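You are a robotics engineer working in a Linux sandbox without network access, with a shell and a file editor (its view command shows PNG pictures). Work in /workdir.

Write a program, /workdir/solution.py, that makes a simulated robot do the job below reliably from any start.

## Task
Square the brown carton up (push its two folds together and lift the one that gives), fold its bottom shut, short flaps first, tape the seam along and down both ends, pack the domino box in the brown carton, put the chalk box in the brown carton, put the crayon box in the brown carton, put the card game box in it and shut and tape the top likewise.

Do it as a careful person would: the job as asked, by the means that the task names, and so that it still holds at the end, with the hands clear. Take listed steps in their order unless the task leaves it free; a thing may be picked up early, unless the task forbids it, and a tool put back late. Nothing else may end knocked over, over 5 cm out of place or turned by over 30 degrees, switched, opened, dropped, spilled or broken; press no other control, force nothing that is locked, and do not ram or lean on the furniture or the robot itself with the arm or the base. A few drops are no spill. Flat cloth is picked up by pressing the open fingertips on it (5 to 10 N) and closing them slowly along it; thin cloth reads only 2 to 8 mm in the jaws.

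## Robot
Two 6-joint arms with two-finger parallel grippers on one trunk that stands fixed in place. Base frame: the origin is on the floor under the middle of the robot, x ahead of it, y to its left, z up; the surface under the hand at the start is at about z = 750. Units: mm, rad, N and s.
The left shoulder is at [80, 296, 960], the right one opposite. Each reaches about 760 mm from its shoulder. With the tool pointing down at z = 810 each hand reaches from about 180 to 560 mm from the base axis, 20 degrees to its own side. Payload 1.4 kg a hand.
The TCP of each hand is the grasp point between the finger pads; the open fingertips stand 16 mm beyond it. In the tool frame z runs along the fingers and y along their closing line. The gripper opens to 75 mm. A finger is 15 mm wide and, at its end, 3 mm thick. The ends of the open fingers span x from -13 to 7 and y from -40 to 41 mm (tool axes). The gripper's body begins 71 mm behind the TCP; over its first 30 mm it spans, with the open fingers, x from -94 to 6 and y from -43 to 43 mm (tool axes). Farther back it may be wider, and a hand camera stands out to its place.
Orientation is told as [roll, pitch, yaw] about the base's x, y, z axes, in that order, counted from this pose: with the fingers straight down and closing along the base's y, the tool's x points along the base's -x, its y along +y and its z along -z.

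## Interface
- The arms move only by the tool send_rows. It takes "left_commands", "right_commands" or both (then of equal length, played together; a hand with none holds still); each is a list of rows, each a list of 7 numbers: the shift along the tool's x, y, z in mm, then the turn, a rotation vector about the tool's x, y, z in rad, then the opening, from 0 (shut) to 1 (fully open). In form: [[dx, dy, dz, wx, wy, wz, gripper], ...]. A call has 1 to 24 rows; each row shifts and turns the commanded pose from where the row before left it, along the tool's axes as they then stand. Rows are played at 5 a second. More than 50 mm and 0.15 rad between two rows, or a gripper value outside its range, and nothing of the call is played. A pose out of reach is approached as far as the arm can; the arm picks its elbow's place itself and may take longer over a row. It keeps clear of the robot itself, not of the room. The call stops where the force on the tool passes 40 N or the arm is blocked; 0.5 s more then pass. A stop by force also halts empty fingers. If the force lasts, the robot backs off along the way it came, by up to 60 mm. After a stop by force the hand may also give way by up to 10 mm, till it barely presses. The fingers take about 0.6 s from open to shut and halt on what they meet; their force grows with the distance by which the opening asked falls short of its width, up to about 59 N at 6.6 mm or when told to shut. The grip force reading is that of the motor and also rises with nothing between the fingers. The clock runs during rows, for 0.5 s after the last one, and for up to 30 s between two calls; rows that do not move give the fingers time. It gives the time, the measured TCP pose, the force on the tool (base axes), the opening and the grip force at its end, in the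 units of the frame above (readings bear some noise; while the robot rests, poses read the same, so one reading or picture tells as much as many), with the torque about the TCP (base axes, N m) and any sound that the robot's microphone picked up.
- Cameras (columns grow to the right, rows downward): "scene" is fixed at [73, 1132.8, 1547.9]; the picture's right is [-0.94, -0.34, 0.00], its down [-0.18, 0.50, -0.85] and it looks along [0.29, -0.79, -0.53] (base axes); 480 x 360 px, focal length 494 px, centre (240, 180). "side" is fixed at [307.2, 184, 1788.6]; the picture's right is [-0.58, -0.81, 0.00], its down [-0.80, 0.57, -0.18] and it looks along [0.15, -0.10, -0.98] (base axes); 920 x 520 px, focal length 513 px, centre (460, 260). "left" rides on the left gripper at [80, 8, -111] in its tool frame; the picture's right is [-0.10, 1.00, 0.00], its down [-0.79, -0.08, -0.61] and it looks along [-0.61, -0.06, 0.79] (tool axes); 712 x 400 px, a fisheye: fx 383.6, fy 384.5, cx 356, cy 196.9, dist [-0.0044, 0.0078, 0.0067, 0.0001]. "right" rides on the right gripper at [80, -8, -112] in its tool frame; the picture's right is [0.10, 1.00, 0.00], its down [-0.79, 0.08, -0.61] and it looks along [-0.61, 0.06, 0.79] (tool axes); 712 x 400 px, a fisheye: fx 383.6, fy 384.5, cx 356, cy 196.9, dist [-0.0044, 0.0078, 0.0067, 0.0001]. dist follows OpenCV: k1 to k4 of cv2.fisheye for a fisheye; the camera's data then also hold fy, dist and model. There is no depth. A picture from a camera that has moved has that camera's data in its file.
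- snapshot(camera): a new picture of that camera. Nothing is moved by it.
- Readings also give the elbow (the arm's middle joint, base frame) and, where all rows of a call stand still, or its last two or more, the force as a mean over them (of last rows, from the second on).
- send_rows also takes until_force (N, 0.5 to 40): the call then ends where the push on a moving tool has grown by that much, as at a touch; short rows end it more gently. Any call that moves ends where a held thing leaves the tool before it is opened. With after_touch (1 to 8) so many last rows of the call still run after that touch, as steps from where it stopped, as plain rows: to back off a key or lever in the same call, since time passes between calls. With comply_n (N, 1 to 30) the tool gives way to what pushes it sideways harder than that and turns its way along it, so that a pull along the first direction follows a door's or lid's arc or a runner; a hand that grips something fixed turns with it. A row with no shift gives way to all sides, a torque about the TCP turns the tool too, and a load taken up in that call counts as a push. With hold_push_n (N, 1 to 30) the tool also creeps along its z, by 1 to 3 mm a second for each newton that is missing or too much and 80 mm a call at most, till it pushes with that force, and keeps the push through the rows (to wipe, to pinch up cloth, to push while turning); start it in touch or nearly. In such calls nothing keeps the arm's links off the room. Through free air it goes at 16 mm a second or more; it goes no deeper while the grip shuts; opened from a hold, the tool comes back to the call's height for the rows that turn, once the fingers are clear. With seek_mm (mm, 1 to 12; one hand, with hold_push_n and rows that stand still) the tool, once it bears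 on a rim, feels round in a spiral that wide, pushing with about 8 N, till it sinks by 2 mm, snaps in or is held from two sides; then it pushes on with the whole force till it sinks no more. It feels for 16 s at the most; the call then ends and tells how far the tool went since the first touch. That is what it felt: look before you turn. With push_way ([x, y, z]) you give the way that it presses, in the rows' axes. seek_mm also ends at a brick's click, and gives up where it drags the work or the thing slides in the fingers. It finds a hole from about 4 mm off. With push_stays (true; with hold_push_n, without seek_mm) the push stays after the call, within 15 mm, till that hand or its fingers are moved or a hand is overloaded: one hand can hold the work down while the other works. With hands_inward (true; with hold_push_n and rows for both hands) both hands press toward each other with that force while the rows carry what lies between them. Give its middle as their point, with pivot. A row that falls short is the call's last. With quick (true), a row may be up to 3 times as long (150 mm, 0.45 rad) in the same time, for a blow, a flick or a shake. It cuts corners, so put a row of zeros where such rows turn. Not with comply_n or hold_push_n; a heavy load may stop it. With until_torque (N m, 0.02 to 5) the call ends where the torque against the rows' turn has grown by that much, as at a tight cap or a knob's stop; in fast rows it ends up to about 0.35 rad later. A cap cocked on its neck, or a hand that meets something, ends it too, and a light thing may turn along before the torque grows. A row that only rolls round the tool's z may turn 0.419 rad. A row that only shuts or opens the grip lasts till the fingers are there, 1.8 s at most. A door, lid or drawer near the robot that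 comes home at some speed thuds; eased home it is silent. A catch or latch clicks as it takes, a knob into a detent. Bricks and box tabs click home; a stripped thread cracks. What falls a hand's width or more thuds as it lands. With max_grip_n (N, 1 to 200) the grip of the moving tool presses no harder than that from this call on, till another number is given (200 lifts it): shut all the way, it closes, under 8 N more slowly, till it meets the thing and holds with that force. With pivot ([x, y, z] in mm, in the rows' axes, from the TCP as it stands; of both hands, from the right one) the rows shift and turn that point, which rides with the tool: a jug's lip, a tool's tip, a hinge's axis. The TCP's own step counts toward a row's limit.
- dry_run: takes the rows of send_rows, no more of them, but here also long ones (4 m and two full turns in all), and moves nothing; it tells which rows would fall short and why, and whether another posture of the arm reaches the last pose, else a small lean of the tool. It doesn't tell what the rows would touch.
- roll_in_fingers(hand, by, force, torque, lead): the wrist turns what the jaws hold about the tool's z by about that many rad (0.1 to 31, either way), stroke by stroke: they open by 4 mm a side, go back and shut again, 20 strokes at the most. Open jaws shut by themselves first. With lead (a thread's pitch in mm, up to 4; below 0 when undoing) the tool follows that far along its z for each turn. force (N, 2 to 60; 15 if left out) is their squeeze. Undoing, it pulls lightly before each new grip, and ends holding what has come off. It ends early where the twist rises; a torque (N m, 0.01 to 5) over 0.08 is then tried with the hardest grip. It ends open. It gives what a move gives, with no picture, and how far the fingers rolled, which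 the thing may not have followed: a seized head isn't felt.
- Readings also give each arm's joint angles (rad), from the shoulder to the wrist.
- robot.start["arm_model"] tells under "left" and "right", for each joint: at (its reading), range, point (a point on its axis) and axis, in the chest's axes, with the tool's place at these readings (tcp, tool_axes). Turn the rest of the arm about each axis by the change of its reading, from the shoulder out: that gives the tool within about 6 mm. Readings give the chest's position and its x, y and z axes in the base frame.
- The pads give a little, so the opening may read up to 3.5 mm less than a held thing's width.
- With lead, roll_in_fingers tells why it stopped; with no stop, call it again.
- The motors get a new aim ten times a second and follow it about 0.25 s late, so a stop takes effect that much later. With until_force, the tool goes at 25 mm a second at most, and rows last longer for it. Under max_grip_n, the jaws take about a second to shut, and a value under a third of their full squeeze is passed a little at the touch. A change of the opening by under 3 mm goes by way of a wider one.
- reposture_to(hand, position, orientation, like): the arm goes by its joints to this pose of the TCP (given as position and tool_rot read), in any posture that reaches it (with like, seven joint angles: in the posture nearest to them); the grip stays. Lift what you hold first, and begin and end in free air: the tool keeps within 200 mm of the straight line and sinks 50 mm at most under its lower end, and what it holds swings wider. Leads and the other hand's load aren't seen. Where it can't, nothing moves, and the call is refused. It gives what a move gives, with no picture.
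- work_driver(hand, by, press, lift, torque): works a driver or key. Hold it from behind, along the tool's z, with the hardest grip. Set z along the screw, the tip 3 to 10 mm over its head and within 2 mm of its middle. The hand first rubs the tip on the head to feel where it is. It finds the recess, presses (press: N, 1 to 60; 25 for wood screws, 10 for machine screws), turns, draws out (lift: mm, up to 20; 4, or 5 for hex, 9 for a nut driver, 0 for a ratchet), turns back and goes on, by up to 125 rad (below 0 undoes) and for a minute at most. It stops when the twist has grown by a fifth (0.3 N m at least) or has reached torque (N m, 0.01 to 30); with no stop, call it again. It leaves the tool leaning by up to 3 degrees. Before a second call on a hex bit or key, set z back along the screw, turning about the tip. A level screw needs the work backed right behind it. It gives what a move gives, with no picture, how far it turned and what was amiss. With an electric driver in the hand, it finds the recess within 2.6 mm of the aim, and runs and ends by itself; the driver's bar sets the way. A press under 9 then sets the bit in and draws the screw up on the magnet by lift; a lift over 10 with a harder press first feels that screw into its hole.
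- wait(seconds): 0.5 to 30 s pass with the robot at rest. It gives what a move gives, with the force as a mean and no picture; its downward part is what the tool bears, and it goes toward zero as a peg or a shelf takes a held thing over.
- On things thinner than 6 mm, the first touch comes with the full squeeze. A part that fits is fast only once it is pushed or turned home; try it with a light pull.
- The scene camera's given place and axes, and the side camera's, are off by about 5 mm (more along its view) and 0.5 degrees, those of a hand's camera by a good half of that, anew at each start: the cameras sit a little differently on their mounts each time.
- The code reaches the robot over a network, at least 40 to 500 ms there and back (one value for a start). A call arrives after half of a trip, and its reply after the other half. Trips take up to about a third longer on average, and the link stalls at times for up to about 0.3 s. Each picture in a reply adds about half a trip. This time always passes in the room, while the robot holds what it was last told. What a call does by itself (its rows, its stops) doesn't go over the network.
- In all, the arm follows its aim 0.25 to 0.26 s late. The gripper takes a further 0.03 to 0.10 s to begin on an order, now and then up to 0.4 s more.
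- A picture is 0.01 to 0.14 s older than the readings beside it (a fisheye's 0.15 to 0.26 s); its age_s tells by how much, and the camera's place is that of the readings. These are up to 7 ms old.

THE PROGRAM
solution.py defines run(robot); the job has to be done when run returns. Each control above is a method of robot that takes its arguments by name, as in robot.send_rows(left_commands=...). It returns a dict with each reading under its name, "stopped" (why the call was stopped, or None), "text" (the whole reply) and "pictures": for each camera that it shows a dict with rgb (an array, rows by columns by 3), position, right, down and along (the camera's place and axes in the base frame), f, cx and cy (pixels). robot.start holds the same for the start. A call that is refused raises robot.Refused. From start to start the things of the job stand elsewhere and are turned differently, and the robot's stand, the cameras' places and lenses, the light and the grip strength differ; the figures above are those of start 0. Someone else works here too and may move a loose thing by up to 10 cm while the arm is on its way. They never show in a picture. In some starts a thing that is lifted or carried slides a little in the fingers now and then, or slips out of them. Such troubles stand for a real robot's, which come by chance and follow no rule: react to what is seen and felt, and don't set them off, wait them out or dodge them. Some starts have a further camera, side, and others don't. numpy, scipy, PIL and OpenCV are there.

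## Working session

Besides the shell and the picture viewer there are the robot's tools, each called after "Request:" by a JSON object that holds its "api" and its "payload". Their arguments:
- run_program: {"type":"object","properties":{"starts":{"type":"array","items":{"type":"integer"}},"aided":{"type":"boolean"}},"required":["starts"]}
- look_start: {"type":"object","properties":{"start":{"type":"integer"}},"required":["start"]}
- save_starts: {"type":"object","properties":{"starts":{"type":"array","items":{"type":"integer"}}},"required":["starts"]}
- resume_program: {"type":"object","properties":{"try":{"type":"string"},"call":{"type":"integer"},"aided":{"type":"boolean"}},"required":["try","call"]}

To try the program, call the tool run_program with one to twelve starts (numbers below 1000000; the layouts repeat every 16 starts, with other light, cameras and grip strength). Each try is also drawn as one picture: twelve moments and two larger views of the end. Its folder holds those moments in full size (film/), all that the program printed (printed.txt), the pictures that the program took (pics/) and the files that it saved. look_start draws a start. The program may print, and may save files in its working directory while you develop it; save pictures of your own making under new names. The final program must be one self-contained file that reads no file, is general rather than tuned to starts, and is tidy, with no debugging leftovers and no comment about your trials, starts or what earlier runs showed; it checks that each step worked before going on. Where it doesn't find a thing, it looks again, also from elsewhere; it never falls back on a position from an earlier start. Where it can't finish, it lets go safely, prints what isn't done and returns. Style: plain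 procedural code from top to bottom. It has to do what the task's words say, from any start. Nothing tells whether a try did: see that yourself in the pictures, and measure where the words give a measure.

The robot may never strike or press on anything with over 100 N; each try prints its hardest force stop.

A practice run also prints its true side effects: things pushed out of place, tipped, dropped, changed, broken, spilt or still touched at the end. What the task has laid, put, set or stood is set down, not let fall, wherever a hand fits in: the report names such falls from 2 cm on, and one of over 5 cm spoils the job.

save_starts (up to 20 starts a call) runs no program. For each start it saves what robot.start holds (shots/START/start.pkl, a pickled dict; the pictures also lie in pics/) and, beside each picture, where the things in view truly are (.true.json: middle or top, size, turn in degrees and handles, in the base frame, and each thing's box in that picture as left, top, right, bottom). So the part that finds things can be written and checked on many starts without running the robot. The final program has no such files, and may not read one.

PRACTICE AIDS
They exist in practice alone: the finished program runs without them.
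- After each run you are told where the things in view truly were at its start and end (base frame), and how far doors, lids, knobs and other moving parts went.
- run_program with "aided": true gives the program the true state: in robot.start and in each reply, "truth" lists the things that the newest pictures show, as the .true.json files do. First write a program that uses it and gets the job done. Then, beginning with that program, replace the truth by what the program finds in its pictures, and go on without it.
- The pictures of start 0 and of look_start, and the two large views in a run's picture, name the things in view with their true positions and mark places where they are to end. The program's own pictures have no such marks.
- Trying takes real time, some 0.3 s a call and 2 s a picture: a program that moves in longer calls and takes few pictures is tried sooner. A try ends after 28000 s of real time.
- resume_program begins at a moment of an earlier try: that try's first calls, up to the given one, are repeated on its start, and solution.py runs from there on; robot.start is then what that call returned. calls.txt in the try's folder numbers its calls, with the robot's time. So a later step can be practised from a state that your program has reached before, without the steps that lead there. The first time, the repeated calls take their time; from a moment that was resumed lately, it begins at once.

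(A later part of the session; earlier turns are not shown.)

```bash
cd /workdir; ls; ls dev; cat solution.py
```

```text
dev
pics
runs
shots
solution.py
start0
v
__pycache__
cam.py
crop.py
fake.py
fk.sh
kin.py
last.sh
lib.py
mont.py
p.sh
s1.py
s2.py
s3.py
s4.py
s5.py
steps.py
import sys; sys.path.insert(0,'/workdir/dev')
from steps import *
def main(b):
    g1=b.mem['grip']; hold_gun(g1)
    c,e=V(389,-9,927),az(155.3); w=np.cross(e,UP); top=c+UP*5.3+w*8
    def mv(way,left=None,step=30,hold=1,**kw):
        r=gun_path(b,g1,way); P={'right':r}
        if left is not None: P['left']=[left]*len(r)
        b.play(P,step=step,hold=hold,quiet=True,**kw)
        g=b.T().get('red tape gun'); rm,Gm=gun_of(*b.pose('right'),g1); o=cpose(b)
        A=np.array([e,w,UP]); cc=o[0]+UP*52.3 if o else c
        print(b.n,'des',(A@(way[-1][0]-top)).round(0),'meas',(A@(rm-top)).round(0),'true',(A@(true_gun(g,Gm)[0]-cc)).round(0) if g else '?','carton',(A@(cc-c-UP*5.3)).round(0),(A@o[1][:,0]).round(2) if o else '',[l[:150] for l in b.last['text'].split('\n') if l.startswith(('heard','stopped')) or 'reach' in l])
    GA=lambda p:gun_axes(e,p); R=lambda s,z:top+e*s+UP*z
    L=lambda f:(*astride(c,e,70,0,g=0.75)[:3],-UP*18-e*f)
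    mv([(R(-140,-62),GA(80)),(R(-120,-62),GA(80))],L(0),10)
    mv([(R(-116,-62),GA(80),e*7)],L(4),8)
    mv([(R(-116,-30),GA(80),e*7+UP)],L(4),6)
    mv([(R(-116,-2),GA(80),e*7+UP)],L(4),6)
    mv([(R(-116,0),GA(80),e*1),(R(-114,22),GA(78))],L(0),8)
    mv([(R(-98,22),GA(76)),(R(-98,12.5),GA(76),-UP*7)],L(0),6)
    mv([(R(-70,12.5),GA(74),-UP*7)],L(0),6)
    b.snap('scene')
    b.play({'left':[astride(c,e,75,25,g=0.75)]},step=15,hold=2,quiet=True); crep(b)
    b.play({'left':[beside(c,e,0,25),beside(c,e,0,0,-UP*15)]},step=15,hold=1); crep(b)
    for s,p in((-20,62),(40,50),(95,40)): mv([(R(s,12.5),GA(p),e-UP*7)],step=10)
    b.snap('scene')
    S=lambda f:beside(c,e,0,0,-UP*20+e*f)
    mv([(R(100,14),GA(40)),(R(122,14),GA(38)),(R(122,-6),GA(38))],S(0),8)
    mv([(R(116,-6),GA(38),-e*7)],S(4),6)
    mv([(R(116,-35),GA(38),-e*7-UP)],S(4),6)
    mv([(R(116,-62),GA(38),-e*7-UP)],S(4),6)
    for p in (50,62,74): mv([(R(116,-62),GA(p),-e*3)],S(2),6)
    mv([(R(150,-62),GA(70))],S(0),10)
    mv([(R(160,40),GA(60))],S(0),15)
    b.snap('scene','side')
run=wrap_run(main,('030_start14',88))
```

```bash
cd /workdir; cat dev/lib.py; cat dev/steps.py
```

```text
from kin import *
import time, json, pickle, os
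K=V(80,80,80,10,10,10)
np.set_printoptions(precision=2,suppress=True,linewidth=200)
LOAD={}
def loaded(h,p,R,F):
    """LOAD[h]=(weight, centre of mass, point where F acts), points in the tool frame"""
    if not np.any(F) and h not in LOAD: return p,R
    t,_=ik(h,p,R)
    if t is None: return p+np.array(F[:3])*2.5,R
    w=np.r_[F,np.zeros(6-len(F))]
    if h in LOAD:
        W,c,a=LOAD[h]; w=w+np.r_[0,0,W,(np.cross(R@c,[0,0,W])+np.cross(R@a,w[:3]))/1000]
    return fk(h,t+jac(h,t).T@w/K)
def slerp(A,B,k): return A@Rot.from_rotvec(Rot.from_matrix(A.T@B).as_rotvec()*k).as_matrix()
def angle(A,B): return np.linalg.norm(Rot.from_matrix(A.T@B).as_rotvec())
class Bot:
    def __init__(s,robot,frm=None):
        s.r=robot; s.last=robot.start
        s.cmd={h:s.pose(h) for h in BASE}
        s.des={h:(*s.pose(h),min(1,s.last[h+'_gripper_width']/75),np.zeros(3)) for h in BASE}
        s.n=0; s.truth={}; s.log=[]; s.mem={}
        if frm:
            L=pickle.load(open(f'/workdir/runs/{frm[0]}/log.pkl','rb'))
            e=[x for x in L if x['n']==frm[1]][-1]; s.cmd=dict(e['cmd']); s.des=dict(e['des']); s.n=e['n']; s.mem=dict(e['mem'])
            s.log=[{**x,'pics':{}} for x in L if x['n']<frm[1]]
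        s.take(robot.start,False)
    def take(s,r,count=True):
        if count: s.n+=1
        if 'left_position' in r: s.last=r
        for t in r.get('truth',[]) or []: s.truth[t['name']]=t
        s.log.append({**{k:v for k,v in r.items() if k!='pictures'},'n':s.n,'cmd':dict(s.cmd),'des':dict(s.des),'mem':dict(s.mem),'pics':r.get('pictures',{})})
        return r
    def pose(s,h): return np.array(s.last[h+'_position']),rpy(*s.last[h+'_tool_rot'])
    def force(s,h):
        """force that the tool exerts, from the joints' deflection"""
        t=own(h,s.last[h+'_joint angles']); tc,_=ik(h,*s.cmd[h])
        if tc is None: return np.zeros(3)
        w=V(1,1,1,5,5,5); J=jac(h,t)
        return np.linalg.lstsq(J[:3].T*w[:,None],K*(tc-t)*w,rcond=None)[0]
    def show(s,tag,hs):
        r=s.last
        extra=[l[:100] for l in r['text'].split('\n') if not l.startswith(('left_','right_','chest','clock','stops so far')) and 'joints allow' not in l]
        f=lambda v,n=0:'('+','.join(f'{x:.{n}f}' for x in v)+')'
        print(f"[{s.n} t={r['clock']}] {tag}",' | '.join(f"{h[0]} p={f(r[h+'_position'])} d={f(s.pose(h)[0]-s.des[h][0])} dr={f(np.degrees(Rot.from_matrix(s.pose(h)[1]@s.des[h][1].T).as_rotvec()))} F={f(s.force(h),1)} w={r[h+'_gripper_width']:.1f}" for h in hs),extra or '',flush=True)
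    def play(s,paths,step=30,ang=0.12,tag='',hold=0,quiet=False,**kw):
        """paths: {hand:[(p,R,g,F),...]} equal number of waypoints"""
        hs=list(paths); m=len(paths[hs[0]])
        seq={h:[] for h in hs}
        cur={h:s.des[h] for h in hs}
        for i in range(m):
            tg={}; n=1
            for h in hs:
                w=list(paths[h][i])+[None]*4
                tg[h]=[cur[h][k] if w[k] is None else (np.array(w[k],float) if k!=2 else w[k]) for k in range(4)]
                a=loaded(h,cur[h][0],cur[h][1],cur[h][3]); c=loaded(h,tg[h][0],tg[h][1],tg[h][3])
                n=max(n,int(np.ceil(np.linalg.norm(a[0]-c[0])/step-1e-6)),int(np.ceil(angle(a[1],c[1])/ang-1e-6)))
            for h in hs:
                p,R,g,F=tg[h]; p0,Ra,_,F0=cur[h]
                for k in range(1,n+1): seq[h].append((p0+(p-p0)*k/n,slerp(Ra,R,k/n),g,F0+(F-F0)*k/n))
                cur[h]=tuple(tg[h])
        for h in hs:
            seq[h]+=[seq[h][-1]]*hold
            ms=[ik(h,w[0],w[1])[1] for w in seq[h]]; w=seq[h][np.argmin(ms)]
            if min(ms)<0.0: raise Exception(f'unreachable {h} call {s.n+1} row {np.argmin(ms)}/{len(ms)} {min(ms):.2f} p={w[0].round(0)} z={w[1][:,2].round(2)} t={ik(h,w[0],w[1])[0]}')
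        N=len(seq[hs[0]])
        for a in range(0,N,24):
            args={}
            for h in hs:
                rows=[]; p0,Ra=s.cmd[h]
                for w in seq[h][a:a+24]:
                    p,R=loaded(h,w[0],w[1],w[3])
                    rows.append([*map(float,Ra.T@(p-p0)),*map(float,Rot.from_matrix(Ra.T@R).as_rotvec()),float(w[2])]); p0,Ra=p,R
                args[h+'_commands']=rows; s.cmd[h]=(p0,Ra); s.des[h]=w
            r=s.r.send_rows(**args,**kw)
            bad=r['stopped'] or 'out of reach' in r['text']
            if bad:
                s.last=r
                for h in hs: s.cmd[h]=s.pose(h); s.des[h]=(*s.pose(h),s.des[h][2],np.zeros(3))
            s.take(r)
            if not quiet or bad: s.show(tag,hs)
            if bad: break
        return r
    def go(s,h,p=None,R=None,g=None,F=None,**kw): return s.play({h:[(p,R,g,F)]},**kw)
    def by(s,h,d,**kw): return s.go(h,s.des[h][0]+np.array(d,float),**kw)
    def grip(s,h,g,**kw): return s.go(h,None,None,g,tag='grip',**kw)
    def snap(s,*cs):
        for c in cs: r=s.take(s.r.snapshot(camera=c))
        print(f'[{s.n}] snap',cs); return r['pictures'][c]
    def wait(s,t=0.5):
        r=s.take(s.r.wait(seconds=t)); s.show('wait',list(BASE)); return r
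    def jpath(s,h,p,R,g=None,n=None):
        t0,_=ik(h,*s.des[h][:2]); t1,m=ik(h,np.array(p,float),R)
        if t1 is None: raise Exception('unreachable')
        n=n or int(max(2,np.abs(t1-t0).max()/0.1))
        return [(*fk(h,t0+(t1-t0)*k/n),g,np.zeros(3)) for k in range(1,n+1)]
    def jgo(s,h,p,R,g=None,**kw):
        return s.play({h:s.jpath(h,p,R,g)},step=45,ang=0.145,**kw)
    def touch(s,hs,depth=8,step=3):
        """lower the given hands softly by depth"""
        return s.play({h:[(s.des[h][0]-V(0,0,depth),)] for h in hs},step=step,hold=1,tag='touch')
    def T(s):
        return {t['name']:t for t in s.last.get('truth',[])}
    def state(s):
        T=s.T(); g=lambda n:(f"{T['brown carton '+n]['now']:.1f}" if 'brown carton '+n in T else '?')
        c=T.get('brown carton inside',{})
        print('     wall',g('left wall'),g('right wall'),'bottom LRFB',*[g(k+' bottom flap') for k in('left','right','front','back')],'top',*[g(k+' top flap') for k in('left','right','front','back')],'in',c.get('top'),c.get('yaw'),flush=True)
    def save(s):
        pickle.dump(s.log,open('log.pkl','wb'))
CAM={'left':V(80,8,-111),'right':V(80,-8,-112)}
def tip(R,p,d=16): return np.array(p,float)-R[:,2]*d+R[:,0]*3
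def wrap_run(f,frm=None):
    def run(robot):
        b=Bot(robot,frm)
        try: f(b)
        finally: b.save()
    return run
Z=np.zeros(3)
UP=V(0,0,1)
def az(a): return V(cos(radians(a)),sin(radians(a)),0)
def grip_in_gun(beta,flip,gx=-195,gzo=-3):
    b=radians(beta); z=V(sin(b),0,-cos(b)); x=V(-cos(b),0,-sin(b))*(-1 if flip else 1)
    return V(gx,32,gzo),frame(z,x=x)
def gun_axes(d,pitch):
    c,s=cos(radians(pitch)),sin(radians(pitch)); n=-d*c-UP*s; u=UP*c-d*s
    return np.column_stack([n,u,np.cross(n,u)])
def tool_of(roller,G,grip): return roller+G@grip[0],G@grip[1]
def gun_of(p,R,grip): G=R@grip[1].T; return p-G@grip[0],G
HUB=V(-110,57.5,0)
def look(h,at,frm,up=None):
    """tool pose that puts the hand camera at frm looking at at"""
    al=unit(V(-0.61,-0.06 if h=='left' else 0.06,0.79)); dn=V(-0.79,-0.08 if h=='left' else 0.08,-0.61)
    A=frame(al,y=dn); best=None
    for k in range(0,360,10):
        B=frame(np.array(at)-np.array(frm),y=V(0.01,0.02,-1))@Rz(radians(k))@Rx(radians(-12))
        R=B@A.T; p=np.array(frm)-R@CAM[h]; m=ik(h,p,R)[1]
        if best is None or m>best[0]: best=(m,p,R)
    return best[1:]
def wrench(b,h):
    t=own(h,b.last[h+'_joint angles']); tc,_=ik(h,*b.cmd[h])
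    return np.linalg.solve(jac(h,t).T,K*(tc-t))
def gunstate(b,grip=None):
    g=b.T().get('red tape gun')
    print('    ',b.n,'gun',(g['centre'],g['yaw'],g['tilt'],g['foot_top_z']) if g else None,'F',b.force('right').round(1),'M',np.round(b.last['right_moment'],2),flush=True)
from scipy.optimize import least_squares
def true_gun(g,G0):
    c=np.array(g['centre']); hd=np.array(g['handles'][0])
    def f(w):
        G=Rot.from_rotvec(w).as_matrix()@G0
        return np.r_[G@V(-93,-17,0)-(hd-c),1.6*(degrees(acos(np.clip(G[2,2],-1,1)))-g['tilt']),1.6*hypot(*G[:2,0])*degrees(wrap(atan2(G[1,0],G[0,0])-radians(g['yaw']))),0.01*w]
    G=Rot.from_rotvec(least_squares(f,np.zeros(3)).x).as_matrix()@G0
    return c+G@V(141,-50,-2),G

def hold_gun(grip,W=3.7):
    LOAD['right']=(W,grip[1].T@(V(-115,55,0)-grip[0]),grip[1].T@(-grip[0]))
def gun_path(b,grip,way,n=8):
    """way: list of (roller,G[,F])"""
    r0,G0=gun_of(*b.des['right'][:2],grip); F0=b.des['right'][3]; out=[]
    for w in way:
        r,G=w[:2]; F=np.array(w[2],float) if len(w)>2 else Z
        m=max(1,int(np.ceil(angle(G0,G)/0.1)))
        out+=[(*tool_of(r0+(r-r0)*k/m,slerp(G0,G,k/m),grip),None,F0+(F-F0)*k/m) for k in range(1,m+1)]
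        r0,G0,F0=r,G,F
    return out
def gunrep(b,grip):
    g=b.T().get('red tape gun'); r,G=gun_of(*b.pose('right'),grip); rd,Gd=gun_of(*b.des['right'][:2],grip)
    s=f"   {b.n} meas {r.round(0)} d {(r-rd).round(0)} {np.degrees(Rot.from_matrix(Gd.T@G).as_rotvec()).round(1)}"
    if g:
        rt,Gt=true_gun(g,G); s+=f" true {rt.round(0)} tilt {g['tilt']} rel {np.degrees(Rot.from_matrix(G.T@Gt).as_rotvec()).round(1)} low {g['foot_top_z'][0]}"
    print(s,[l[:90] for l in b.last['text'].split('\n') if not l.startswith(('left','right','chest','clock','stops so far'))] or '',flush=True)

def gun_swing(b,grip,r,G,zmin,n=24):
    out=[]
    for k,(p,R,g,F) in enumerate(b.jpath('right',*tool_of(r,G,grip),n=n)):
        out.append((p+UP*max(0,zmin-gun_of(p,R,grip)[0][2]),R,g,F))
    return out
from lib import *
BZ=759.
def flat_pose(b):
    t=b.truth['brown carton inside']; Rc=Rz(radians(t['yaw']+90)); c=np.array(t['top'])+Rc@V(45,-70,0); c[2]=BZ
    return c,Rc
def both(b,l,r,**kw):
    return b.play({'left':l,'right':r},**kw)
def jboth(b,l,r,**kw):
    n=max(len(b.jpath('left',*l)),len(b.jpath('right',*r)))
    return b.play({'left':b.jpath('left',*l,n=n),'right':b.jpath('right',*r,n=n)},step=45,ang=0.145,**kw)
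def arc(t): return V(0,-140*cos(radians(t)),140*sin(radians(t)))
def open_up(b,c,Rc,shift,push=30,lt=39,rt=6):
    ey=Rc[:,1]; A=c+ey*170; B=c-ey*30
    Rl=Rc@frame((0,-sin(radians(lt)),-cos(radians(lt))),x=(-1,0,0))
    Rr=lambda k:Rc@frame((0.05+0.35*k,np.tan(radians(rt)),-1),x=(-1,0,0))
    L=lambda p,F=Z:(tip(Rl,p),Rl,0,Rc@np.array(F,float)); Rt=lambda p,k=0,F=Z:(tip(Rr(k),p),Rr(k),0,Rc@np.array(F,float))
    C=B+Rc@arc(0)
    jboth(b,L(A+ey*18+UP*70)[:3],Rt(C-ey*18+UP*70)[:3],quiet=True)
    both(b,[L(A+ey*18+UP*12)],[Rt(C-ey*18+UP*12)],step=20,quiet=True)
    both(b,[L(A+ey*18-UP*4)],[Rt(C-ey*18-UP*3)],step=4,quiet=True)
    both(b,[L(A+ey*2+UP*3,(0,-3,-2))],[Rt(C-ey*2+UP*4,0,(0,3,0))],step=6,hold=1)
    pl=b.pose('left')[0]-L(A+UP*3)[0]; pr=b.pose('right')[0]-Rt(C+UP*4)[0]
    A=A+ey*(pl@ey); B=B+ey*(pr@ey); C=B+Rc@arc(0)
    both(b,[L(A+UP*3,(0,-push,-2))],[Rt(C+UP*4,0,(0,push,0))],step=12,hold=1); b.state()
    l=[];r=[]
    for th,f in ((3,push),(9,push),(15,min(push,22)),(22,min(push,16)),(30,11),(45,7),(60,5),(75,4),(90,3)):
        d=unit(V(0,200,0)-arc(th)); s=ey*shift*max(0,th-22)/68
        l.append(L(A+s+UP*3,(0,-f*d[1],-2))); r.append(Rt(B+s+Rc@arc(th)+UP*(4-th/8),min(1,th/70),f*d))
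        if th in(3,9,22,90):
            both(b,l,r,step=8 if th<10 else 14,hold=1,quiet=th!=9); b.state(); l=[];r=[]
    A=A+s;B=B+s
    both(b,[L(A+UP*3,(0,0,-2))]*4,[Rt(B+Rc@arc(th)-UP*8-ey*e,1) for th,e in((70,0),(50,5),(35,15),(25,30))],step=16,hold=1,quiet=True); b.state()
    b.mem.update(A=A,B=B,Rc=Rc)
def over_fold(b,most):
    A,B,Rc=b.mem['A'],b.mem['B'],b.mem['Rc']; ey=Rc[:,1]
    R=Rc@frame((0.25,0.58,-1),x=(-1,0,0)); w=40
    def Rt(th,F=Z,up=0,back=0):
        lead=B+Rc@arc(th)+UP*(7+up)+ey*(36-back)
        return (tip(R,lead-R[:,1]*(w/2+1.5)),R,w/75,Rc@np.array(F,float))
    pl,Rl=b.des['left'][:2]; L=lambda f,out=0:(pl+ey*out+UP*out*0.8,Rl,0,Rc@V(0,-f,-2*(out==0)))
    th0=b.T()['brown carton left wall']['now']
    b.play({'right':[(b.des['right'][0]+UP*70,),Rt(th0,up=40,back=15)]},quiet=True)
    b.play({'right':[Rt(th0,up=3,back=15),Rt(th0,up=3)]},step=12,hold=1); b.state()
    both(b,[L(2),L(3),L(3)],[Rt((th0+80)/2,(0,2,0),2),Rt(80,(0,3,-1)),Rt(95,(0,3,-6))],step=12,hold=1); b.state()
    both(b,[L(0,90)],[Rt(95,(0,2,-6))],step=20,hold=1); b.state()
    for m in most:
        b.play({'right':[Rt(th,(0,1.5,-6)) for th in np.linspace(100,m,4)]},step=12,hold=1); b.state()
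        b.play({'right':[Rt(th,(0,0,-f)) for th,f in ((m-15,5),((m+90)/2,4),(95,3))]+[Rt(85,up=8,back=12),Rt(70,up=25,back=25)]},step=12,hold=2); b.state()
        if m!=most[-1]:
            b.play({'right':[Rt(80,up=8,back=25),Rt(80,(0,2,-5),back=10),Rt(95,(0,3,-7))]},step=12,hold=1); b.state()
def clamp(c,Rc,half,h,F=0,al=40,ph=30,w=45,cam=1):
    s=1 if h=='left' else -1
    z=V(sin(radians(al)),-s*cos(radians(al)),0); x=V(-cos(radians(al)),-s*sin(radians(al)),0)*cam
    R=Rc@Ry(radians(ph))@frame(z,x=x)
    return (c+Rc@V(0,s*half,0)-R[:,2]*16-R[:,0]*4*cam,R,w/75,Rc@V(0,-s*F,0))
def tip_over(b,c,Rc,size,hold,to,F=6):
    """c centre, size (along x, y, z) as it stands, hold: grip point from the centre; to: (x,y) of the centre after"""
    half=size[1]/2
    def P(c,R,out=0,F=0,up=0): return [clamp(c+R@hold+UP*up,R,half+out,h,F) for h in BASE]
    def mv(way,**kw): return both(b,[w[0] for w in way],[w[1] for w in way],**kw)
    jboth(b,*[w[:3] for w in P(c,Rc,45,up=50)],quiet=True)
    mv([P(c,Rc,20)],step=20,quiet=True)
    mv([P(c,Rc,0,1),P(c,Rc,0,F)],step=6,hold=1); b.state()
    way=[]
    for k in np.linspace(0,1,11):
        R=slerp(Rc,np.eye(3),k)@Ry(k*pi/2); cc=c+(V(*to,0)-c)*k; cc[2]=BZ+12+np.abs(R[2])@size/2
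        way.append(P(cc,R,0,F))
    mv(way[:6],step=25,hold=1,quiet=True); b.state()
    mv(way[6:],step=25,hold=1); b.state()
    cc=cc-UP*14
    mv([P(cc,R,0,F),P(cc,R,0,1)],step=5,hold=1); b.state()
    mv([P(cc,R,40)],step=12,hold=1,quiet=True); b.state()
    mv([P(cc,R,90,up=40)],quiet=True)
def parts(b):
    for k,t in b.T().items():
        if k.startswith('brown carton') and ('wall' in k or k in('brown carton','brown carton inside')): print('      ',k[12:],t.get('centre'),t.get('top'),t.get('yaw'),t.get('tilt'))
def cpose(b):
    """true centre and axes (bottom->top, right->left, front->back) of the carton"""
    T=b.T(); g=lambda n:np.array(T['brown carton '+n]['centre']) if 'brown carton '+n in T else None
    P=[];Q=[]; w=[T['brown carton '+k]['now'] for k in('left wall','right wall') if 'brown carton '+k in T]+[180-T['brown carton back wall']['now'] for _ in[0] if 'brown carton back wall' in T]
    if not w: return None
    th=radians(w[0]); e=V(0,-cos(th),sin(th))
    M={'left wall':V(0,101.7,0),'right wall':V(0,-101.7,0),'back wall':e*70+UP*1.7}
    for k,p in list(M.items())+[('front wall',-e*70-UP*1.7)]:
        if k in M and g(k) is not None: P.append(p);Q.append(g(k))
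        for end,s in(('bottom',-1),('top',1)):
            n=k[:-4]+end+' flap'
            if g(n) is not None:
                a=radians(T['brown carton '+n]['now']); nrm={'l':-np.cross(V(1,0,0),-e),'r':np.cross(V(1,0,0),-e),'b':-UP,'f':UP}[k[0]]
                P.append(p+V(s*((47 if k[0] in 'lr' else 50.5)+35.5*cos(a)),0,0)+nrm*35.5*sin(a));Q.append(g(n))
    if 'brown carton' in T: P.append(-e*70-UP*1.7);Q.append(np.array(T['brown carton']['centre']))
    P=np.array(P);Q=np.array(Q)
    if len(P)<3: return None
    R=Rot.align_vectors(Q-Q.mean(0),P-P.mean(0))[0].as_matrix()
    return Q.mean(0)-R@P.mean(0),R,w[0]
def crep(b,c=None,R=None):
    o=cpose(b)
    if o is None: print('     carton ?'); return
    s=f'     carton {o[0].round(0)} th {o[2]:.0f}'
    s+=f' err {(o[0]-c).round(0)} {np.degrees(Rot.from_matrix(o[1]@R.T).as_rotvec()).round(0)}' if c is not None else f' top {o[1][:,0].round(2)} long {degrees(atan2(o[1][1,1],o[1][0,1])):.0f}'
    T=b.T(); g=lambda n:(f"{T['brown carton '+n]['now']:.0f}" if 'brown carton '+n in T else '?')
    print(s,'bot',*[g(k+' bottom flap') for k in('left','right','front','back')],'top',*[g(k+' top flap') for k in('left','right','front','back')],flush=True)
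def standing(b):
    """centre (z: hinge of the upper short flaps), long axis to the left, direction of the short walls (away from robot)"""
    c,R,th=cpose(b); e=unit(R[:,1]*V(1,1,0)); w=R@V(0,-cos(radians(th)),sin(radians(th)))
    if e[1]<0: e=-e
    w=unit(w*V(1,1,0)); w=w if np.cross(w,e)[2]>0 else -w
    return c+UP*47,e,w
def on_short(c,e,w,h,phi,lean,r=50,off=0,F=0):
    s=1 if h=='left' else -1; n=-s*np.cross(UP,w); a=radians(phi)
    nrm=-n*cos(a)+UP*sin(a)
    p=c+s*e*101.7+(UP*cos(a)+n*sin(a))*r+nrm*(2+off)
    R=frame(n*sin(radians(lean))-UP*cos(radians(lean)),x=-n-UP*0.5)
    return (p-R[:,2]*16+R[:,0]*np.interp(phi,[30,80],[10,-4]),R,0,-nrm*F)
def mv2(b,way,**kw): return both(b,[w[0] for w in way],[w[1] for w in way],**kw)
def on_long(c,e,w,h,phi,lean=50,r=52,off=0,F=0,g=0):
    s=1 if h=='left' else -1; n=-s*np.cross(e,UP); a=radians(phi)
    nrm=-n*cos(a)+UP*sin(a)
    p=c+UP*3.5+s*w*71.7+(UP*cos(a)+n*sin(a))*r+nrm*(3+off)
    R=frame(-s*e*sin(radians(lean))-UP*cos(radians(lean)),x=s*e-UP)
    return (p-R[:,2]*16-R[:,0]*5,R,0,-nrm*F)
def fold_long(b,c,e,w,dwell=6):
    P=lambda *a,**k:[on_long(c,e,w,h,*a,**k) for h in BASE]
    out=[(p+s*e*110+UP*20,R,g,F) for (p,R,g,F),s in zip(P(0,off=30),(1,-1))]
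    mv2(b,[out,P(0,off=30)],quiet=True)
    for phi,F in ((10,3),(22,6),(35,8),(50,9),(65,10),(80,10),(92,11)):
        mv2(b,[[on_long(c,e,w,h,phi,r=60,off=np.interp(phi,[0,60],[4,0]),F=F) for h in BASE]],step=10,hold=1); crep(b)
    b.wait(dwell); crep(b)
    mv2(b,[P(70,F=2),P(45,off=5),P(25,off=10)],step=15,hold=2,quiet=True); crep(b)
    mv2(b,[[(p+s*e*130+UP*10,R,g,F) for (p,R,g,F),s in zip(P(25,off=10),(1,-1))]],quiet=True)
def astride(c,e,at,up=0,F=0,lean=55,g=1):
    R=frame(-e*sin(radians(lean))-UP*cos(radians(lean)),x=e-UP)
    return (c+e*at+UP*(5.2+up)-R[:,2]*16-R[:,0]*7,R,g,V(0,0,-F))
def gun_true(b):
    g=b.truth['red tape gun']; G=Rz(radians(g['yaw'])); r=np.array(g['centre'])+G@V(141,-50,0); r[2]=786
    return r,G
def turn_gun(b,roller,G,psi):
    hub=roller+G@HUB; g0=grip_in_gun(0,0)
    at=lambda a,dz=0: tool_of(hub-Rz(radians(a))@G@HUB+UP*dz,Rz(radians(a))@G,g0)
    b.jgo('right',*at(0,100),g=0.7,quiet=True)
    b.go('right',*at(0),step=20,hold=2,quiet=True); b.grip('right',0,hold=1)
    b.play({'right':[at(0,30)]+[at(psi*k/3,30) for k in(1,2,3)]},step=15,quiet=True)
    b.go('right',*at(psi),step=8,hold=2,quiet=True); b.grip('right',0.7,hold=1,quiet=True); b.by('right',(0,0,90),quiet=True)
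    return hub-Rz(radians(psi+4))@G@HUB,Rz(radians(psi+4))@G
def take_gun(b,roller,G,beta):
    g1=grip_in_gun(beta,1); g1=(Rz(radians(-4))@(g1[0]-V(-195,32,0))+V(-195,32,0),Rz(radians(-4))@g1[1])
    p,R=tool_of(roller,G,g1)
    b.jgo('right',p-R[:,2]*90,R,g=0.7,quiet=True); b.go('right',p-UP*3,R,step=15,hold=2,quiet=True); b.grip('right',0,hold=1)
    hold_gun(g1); b.by('right',(0,0,120),step=20,hold=1,quiet=True); b.mem['grip']=g1; gunrep(b,g1)
    return g1
def on_flap(hinge,n,phi,lean,r=55,skew=0,off=0,F=0):
    a=radians(phi); nrm=-n*cos(a)+UP*sin(a)
    p=hinge+(UP*cos(a)+n*sin(a))*r+nrm*(2+off)
    R=frame(Rz(radians(skew))@n*sin(radians(lean))-UP*cos(radians(lean)),x=-n-UP*0.5)
    return (p-R[:,2]*16+R[:,0]*np.interp(phi,[30,80],[10,-4]),R,0,-nrm*F)
def fold_long(b,c,e,dwell=10,r=55):
    w=np.cross(e,UP)
    P=lambda phi,**k:[on_flap(c+UP*3.5+s*w*71.7,-s*w,phi,np.interp(phi,[0,45,90],[54,52,50]),r,20*(s>0),**k) for s in(1,-1)]
    jboth(b,*[x[:3] for x in P(0,off=45)],quiet=True)
    for phi,F in ((5,2),(20,6),(35,8),(50,9),(65,10),(80,10),(92,11)):
        mv2(b,[P(phi,F=F)],step=10,hold=1); crep(b)
    b.wait(dwell); crep(b)
    mv2(b,[P(70,F=2),P(50,off=5),P(35,off=20)],step=15,hold=2,quiet=True); crep(b)
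def yaw_to(b,c,e,c1,e1,at=30,lean=45):
    def P(c,e,up=0,g=0):
        R=frame(-e*sin(radians(lean))-UP*cos(radians(lean)),x=e-UP)
        return (c+np.cross(e,UP)*71.7+e*at+UP*(48+up),R,g,Z)
    b.jgo('left',*P(c,e,65)[:2],g=0.8,quiet=True)
    b.play({'left':[P(c,e,0,0.8)]},step=20,hold=1,quiet=True); b.grip('left',0,hold=1); crep(b)
    a0,a1=[degrees(atan2(v[1],v[0])) for v in(e,e1)]
    b.play({'left':[P(c+(c1-c)*k,az(a0+(a1-a0)*k),3*(k<1)) for k in np.linspace(0,1,9)]},step=15,ang=0.1,hold=2); crep(b)
    b.grip('left',0.6,hold=1,quiet=True); b.play({'left':[P(c1,e1,65,0.6)]},quiet=True); crep(b)
def park(h): return fk(h,V(-0.15 if h=='left' else 0.15,-0.05,1.6,0.9,0,0))
def beside(c,e,at,up=0,F=Z,lean=48,side=52,turn=-45):
    d=Rz(radians(turn))@-e
    R=frame(d*sin(radians(lean))-UP*cos(radians(lean)),x=-d-UP)
    return (c+e*at+np.cross(e,UP)*side+UP*(5.2+up)-R[:,2]*16-R[:,0]*7,R,0,np.array(F,float))
```

```bash
cd /workdir; cat dev/kin.py; cat dev/fake.py; cat dev/fk.sh; cat dev/cam.py; cat dev/mont.py dev/crop.py
```

```text
import numpy as np
from scipy.spatial.transform import Rotation as Rot
from math import sin, cos, atan2, acos, asin, hypot, pi, radians, degrees
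R0=np.diag([-1.,1,-1])
def rpy(r,p,y): return Rot.from_euler('xyz',[r,p,y]).as_matrix()@R0
def Rx(a): return np.array([[1,0,0],[0,cos(a),-sin(a)],[0,sin(a),cos(a)]])
def Ry(a): return np.array([[cos(a),0,sin(a)],[0,1,0],[-sin(a),0,cos(a)]])
def Rz(a): return np.array([[cos(a),-sin(a),0],[sin(a),cos(a),0],[0,0,1]])
def V(*a): return np.array(a,float)
def unit(v): v=np.asarray(v,float); return v/np.linalg.norm(v)
def frame(z,x=None,y=None):
    z=unit(z)
    if x is not None:
        x=unit(np.asarray(x,float)-z*np.dot(x,z)); y=np.cross(z,x)
    else:
        y=unit(np.asarray(y,float)-z*np.dot(y,z)); x=np.cross(y,z)
    return np.column_stack([x,y,z])
BASE={'left':V(60,300,960),'right':V(60,-300,960)}
LO=V(-2.58,-1.536,0.035,-1.536,-1.536,-2.059); HI=V(2.58,2.059,3.054,1.536,1.536,2.059)
L1=264.;L2=hypot(245,60);OFF=atan2(60,245)
def own(h,q):
    s=-1 if h=='left' else 1
    return V(s*q[0],q[1],q[3],q[4],s*(q[5]-pi/2),s*q[6])
def theirs(h,t):
    s=-1 if h=='left' else 1
    return [s*t[0],t[1],0.0,t[2],t[3],s*t[4]+pi/2,s*t[5]]
def fk(h,t,pts=False):
    A=Rz(t[0]); s=BASE[h]+A@V(20,0,0)
    A2=A@Ry(t[1]); e=s+A2@V(0,0,264)
    A3=A2@Ry(t[2]); w=e+A3@V(-60,0,245)
    A4=A3@Ry(t[3]); u=w+A4@V(0,0,74)
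    R=A4@Rx(t[4])@Rz(t[5]); p=u+R@V(44,0,166.3)
    if pts: return p,R,(s,e,w,u),(A,A2,A3,A4)
    return p,R
def wrap(a): return (a+pi)%(2*pi)-pi
def ik(h,p,R):
    """joint angles and margin to limits (rad); margin<0: unreachable"""
    u=p-R@V(44,0,166.3)-BASE[h]
    t0=atan2(u[1],u[0]); A=Rz(t0); M=A.T@R
    t4=-asin(np.clip(M[1,2],-1,1)); ph=atan2(M[0,2],M[2,2])
    N=(Ry(ph)@Rx(t4)).T@M; t5=atan2(N[1,0],N[0,0])
    r=hypot(u[0],u[1])-20-74*sin(ph); z=u[2]-74*cos(ph); d=hypot(r,z)
    c=(d*d-L1*L1-L2*L2)/(2*L1*L2)
    if abs(c)>1: return None,-1-(abs(c)-1)
    b=acos(c); t1=atan2(r,z)-atan2(L2*sin(b),L1+L2*cos(b)); t2=b+OFF
    t3=wrap(ph-t1-t2)
    t=V(t0,t1,t2,t3,t4,t5)
    return t,min((t-LO).min(),(HI-t).min(),b-0.15)
def jac(h,t):
    p,R,(s,e,w,u),(A,A2,A3,A4)=fk(h,t,True)
    ax=[V(0,0,1),A[:,1],A[:,1],A[:,1],A4[:,0],R[:,2]]; pt=[BASE[h],s,e,w,u,u]
    return np.array([np.r_[np.cross(a,p-q)/1000,a] for a,q in zip(ax,pt)]).T
"""dry run of solution.py against an ideal robot, from a logged state"""
import sys,pickle,runpy,os
sys.path.insert(0,'/workdir/dev')
from kin import *
class Fake:
    def __init__(s,start,cmd=None):
        s.start=start; s.P={h:(np.array(start[h+'_position']),rpy(*start[h+'_tool_rot'])) for h in BASE} if cmd is None else dict(cmd); s.t=0
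    def rep(s):
        r=dict(s.start); r['stopped']=None; r['text']=''; r['clock']=round(s.t,1)
        for h in BASE:
            p,R=s.P[h]; r[h+'_position']=list(p); r[h+'_tool_rot']=list(Rot.from_matrix(R@R0.T).as_euler('xyz')); t,m=ik(h,p,R)
            if t is not None: r[h+'_joint angles']=theirs(h,t)
        r['pictures']={c:{} for c in('left','right','scene','side')}
        return r
    def send_rows(s,left_commands=None,right_commands=None,**k):
        for h,rows in(('left',left_commands),('right',right_commands)):
            for w in rows or []:
                p,R=s.P[h]; s.P[h]=(p+R@w[:3],R@Rot.from_rotvec(w[3:6]).as_matrix())
                assert np.linalg.norm(w[:3])<=50 and np.linalg.norm(w[3:6])<=0.15,w
                m=ik(h,*s.P[h])[1]
                if m<0: print('FAKE out of reach',h,round(m,2),s.P[h][0].round(0))
        s.t+=0.7+0.2*len(left_commands or right_commands); return s.rep()
    def snapshot(s,camera): return s.rep()
    def wait(s,seconds): return s.rep()
if __name__=='__main__':
    os.makedirs('/tmp/fk',exist_ok=True); os.chdir('/tmp/fk')
    if len(sys.argv)>2:
        e=[x for x in pickle.load(open(f'/workdir/runs/{sys.argv[1]}/log.pkl','rb')) if x['n']<=int(sys.argv[2]) and 'left_position' in x][-1]; r=Fake(e,e['cmd'])
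    else:
        import json,glob
        st=pickle.load(open(f'/workdir/shots/{sys.argv[1]}/start.pkl','rb')); st['truth']=[t for f in glob.glob(f'/workdir/shots/{sys.argv[1]}/pics/*.true.json') for t in json.load(open(f))['things']]; r=Fake(st)
    runpy.run_path('/workdir/solution.py')['run'](r); print('time',r.t)
#!/bin/bash
python3 /workdir/dev/fake.py "$@" 2>&1 | grep -E "FAKE|Error|Exception|^time|steps.py" | head -20
from kin import *
import cv2, json
from PIL import Image
class Cam:
    def __init__(s,d):
        s.p=np.array(d['position'],float); M=np.column_stack([d['right'],d['down'],d['along']]).astype(float)
        u,_,v=np.linalg.svd(M); s.R=u@v
        s.f=d['f']; s.fy=d.get('fy',d['f']); s.c=V(d['cx'],d['cy']); s.k=np.array(d['dist']) if d.get('model')=='fisheye' else None
        s.rgb=d.get('rgb')
    def proj(s,P):
        Q=(np.atleast_2d(P)-s.p)@s.R
        if s.k is None: xy=Q[:,:2]/Q[:,2:3]
        else:
            r=np.hypot(Q[:,0],Q[:,1])+1e-9; t=np.arctan2(r,Q[:,2]); t2=t*t
            xy=Q[:,:2]*(t*(1+t2*(s.k[0]+t2*(s.k[1]+t2*(s.k[2]+t2*s.k[3]))))/r)[:,None]
        return xy*[s.f,s.fy]+s.c-0.5
    def ray(s,uv):
        xy=(np.atleast_2d(uv)+0.5-s.c)/[s.f,s.fy]
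        if s.k is None: d=np.column_stack([xy,np.ones(len(xy))])
        else:
            r=np.hypot(*xy.T)+1e-9; t=r.copy()
            for _ in range(8):
                t2=t*t; t=r/(1+t2*(s.k[0]+t2*(s.k[1]+t2*(s.k[2]+t2*s.k[3]))))
            d=np.column_stack([xy*(np.sin(t)/r)[:,None],np.cos(t)])
        d=d@s.R.T
        return d/np.linalg.norm(d,axis=1,keepdims=True)
    def hit(s,uv,z):
        d=s.ray(uv); return s.p+d*((z-s.p[2])/d[:,2])[:,None]
def load(path):
    d=json.load(open(path[:-4]+'.json')) if __import__('os').path.exists(path[:-4]+'.json') else json.load(open(__import__('os').path.dirname(path)+'/000_'+path[:-4].split('_')[-1]+'.json'))
    d['rgb']=np.array(Image.open(path).convert('RGB')); return Cam(d)
def box_edges(c,size,yaw):
    R=Rz(radians(yaw)); P=np.array([[x,y,z] for x in(-.5,.5) for y in(-.5,.5) for z in(-.5,.5)])*size@R.T+c
    return [(P[i],P[j]) for i in range(8) for j in range(i) if bin(i^j).count('1')==1]
def draw(img,cam,edges,col=(255,0,255),S=1):
    for a,b in edges:
        uv=(cam.proj(np.linspace(a,b,20))+0.5)*S-0.5
        if np.abs(uv).max()<5000: cv2.polylines(img,[np.round(uv*16).astype(np.int32)],False,col,1,cv2.LINE_AA,4)
def ortho(cam,z,x0,x1,y0,y1,res=1.0):
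    xs=np.arange(x1,x0,-res); ys=np.arange(y1,y0,-res)
    X,Y=np.meshgrid(xs,ys,indexing='ij'); uv=cam.proj(np.column_stack([X.ravel(),Y.ravel(),np.full(X.size,z)])).reshape(*X.shape,2).astype(np.float32)
    return cv2.remap(cam.rgb,uv[...,0],uv[...,1],cv2.INTER_CUBIC)
import sys
from PIL import Image, ImageDraw
def mont(files,out,cols=2,scale=1.0):
    ims=[Image.open(f).convert('RGB') for f in files]
    ims=[i.resize((int(i.width*scale),int(i.height*scale)),Image.LANCZOS) for i in ims]
    w=max(i.width for i in ims);h=max(i.height for i in ims)
    W=Image.new('RGB',(w*cols,h*((len(ims)+cols-1)//cols)))
    for k,i in enumerate(ims):
        ImageDraw.Draw(i).text((4,4),files[k].split('/')[-1],fill=(255,255,0))
        W.paste(i,((k%cols)*w,(k//cols)*h))
    W.save(out)
if __name__=='__main__':
    mont(sys.argv[4:],sys.argv[1],int(sys.argv[2]),float(sys.argv[3]))
import sys,glob
from PIL import Image
# crop.py x0 y0 x1 y1 scale files...
x0,y0,x1,y1=map(int,sys.argv[1:5]); s=float(sys.argv[5]); fs=sys.argv[6:]
w,h=int((x1-x0)*s),int((y1-y0)*s); n=max(1,min(len(fs),1900//w))
o=Image.new('RGB',(w*n,h*((len(fs)+n-1)//n)))
for i,f in enumerate(fs): o.paste(Image.open(f).convert('RGB').crop((x0,y0,x1,y1)).resize((w,h),Image.LANCZOS),(w*(i%n),h*(i//n)))
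o.save('/workdir/v/a.png')
```

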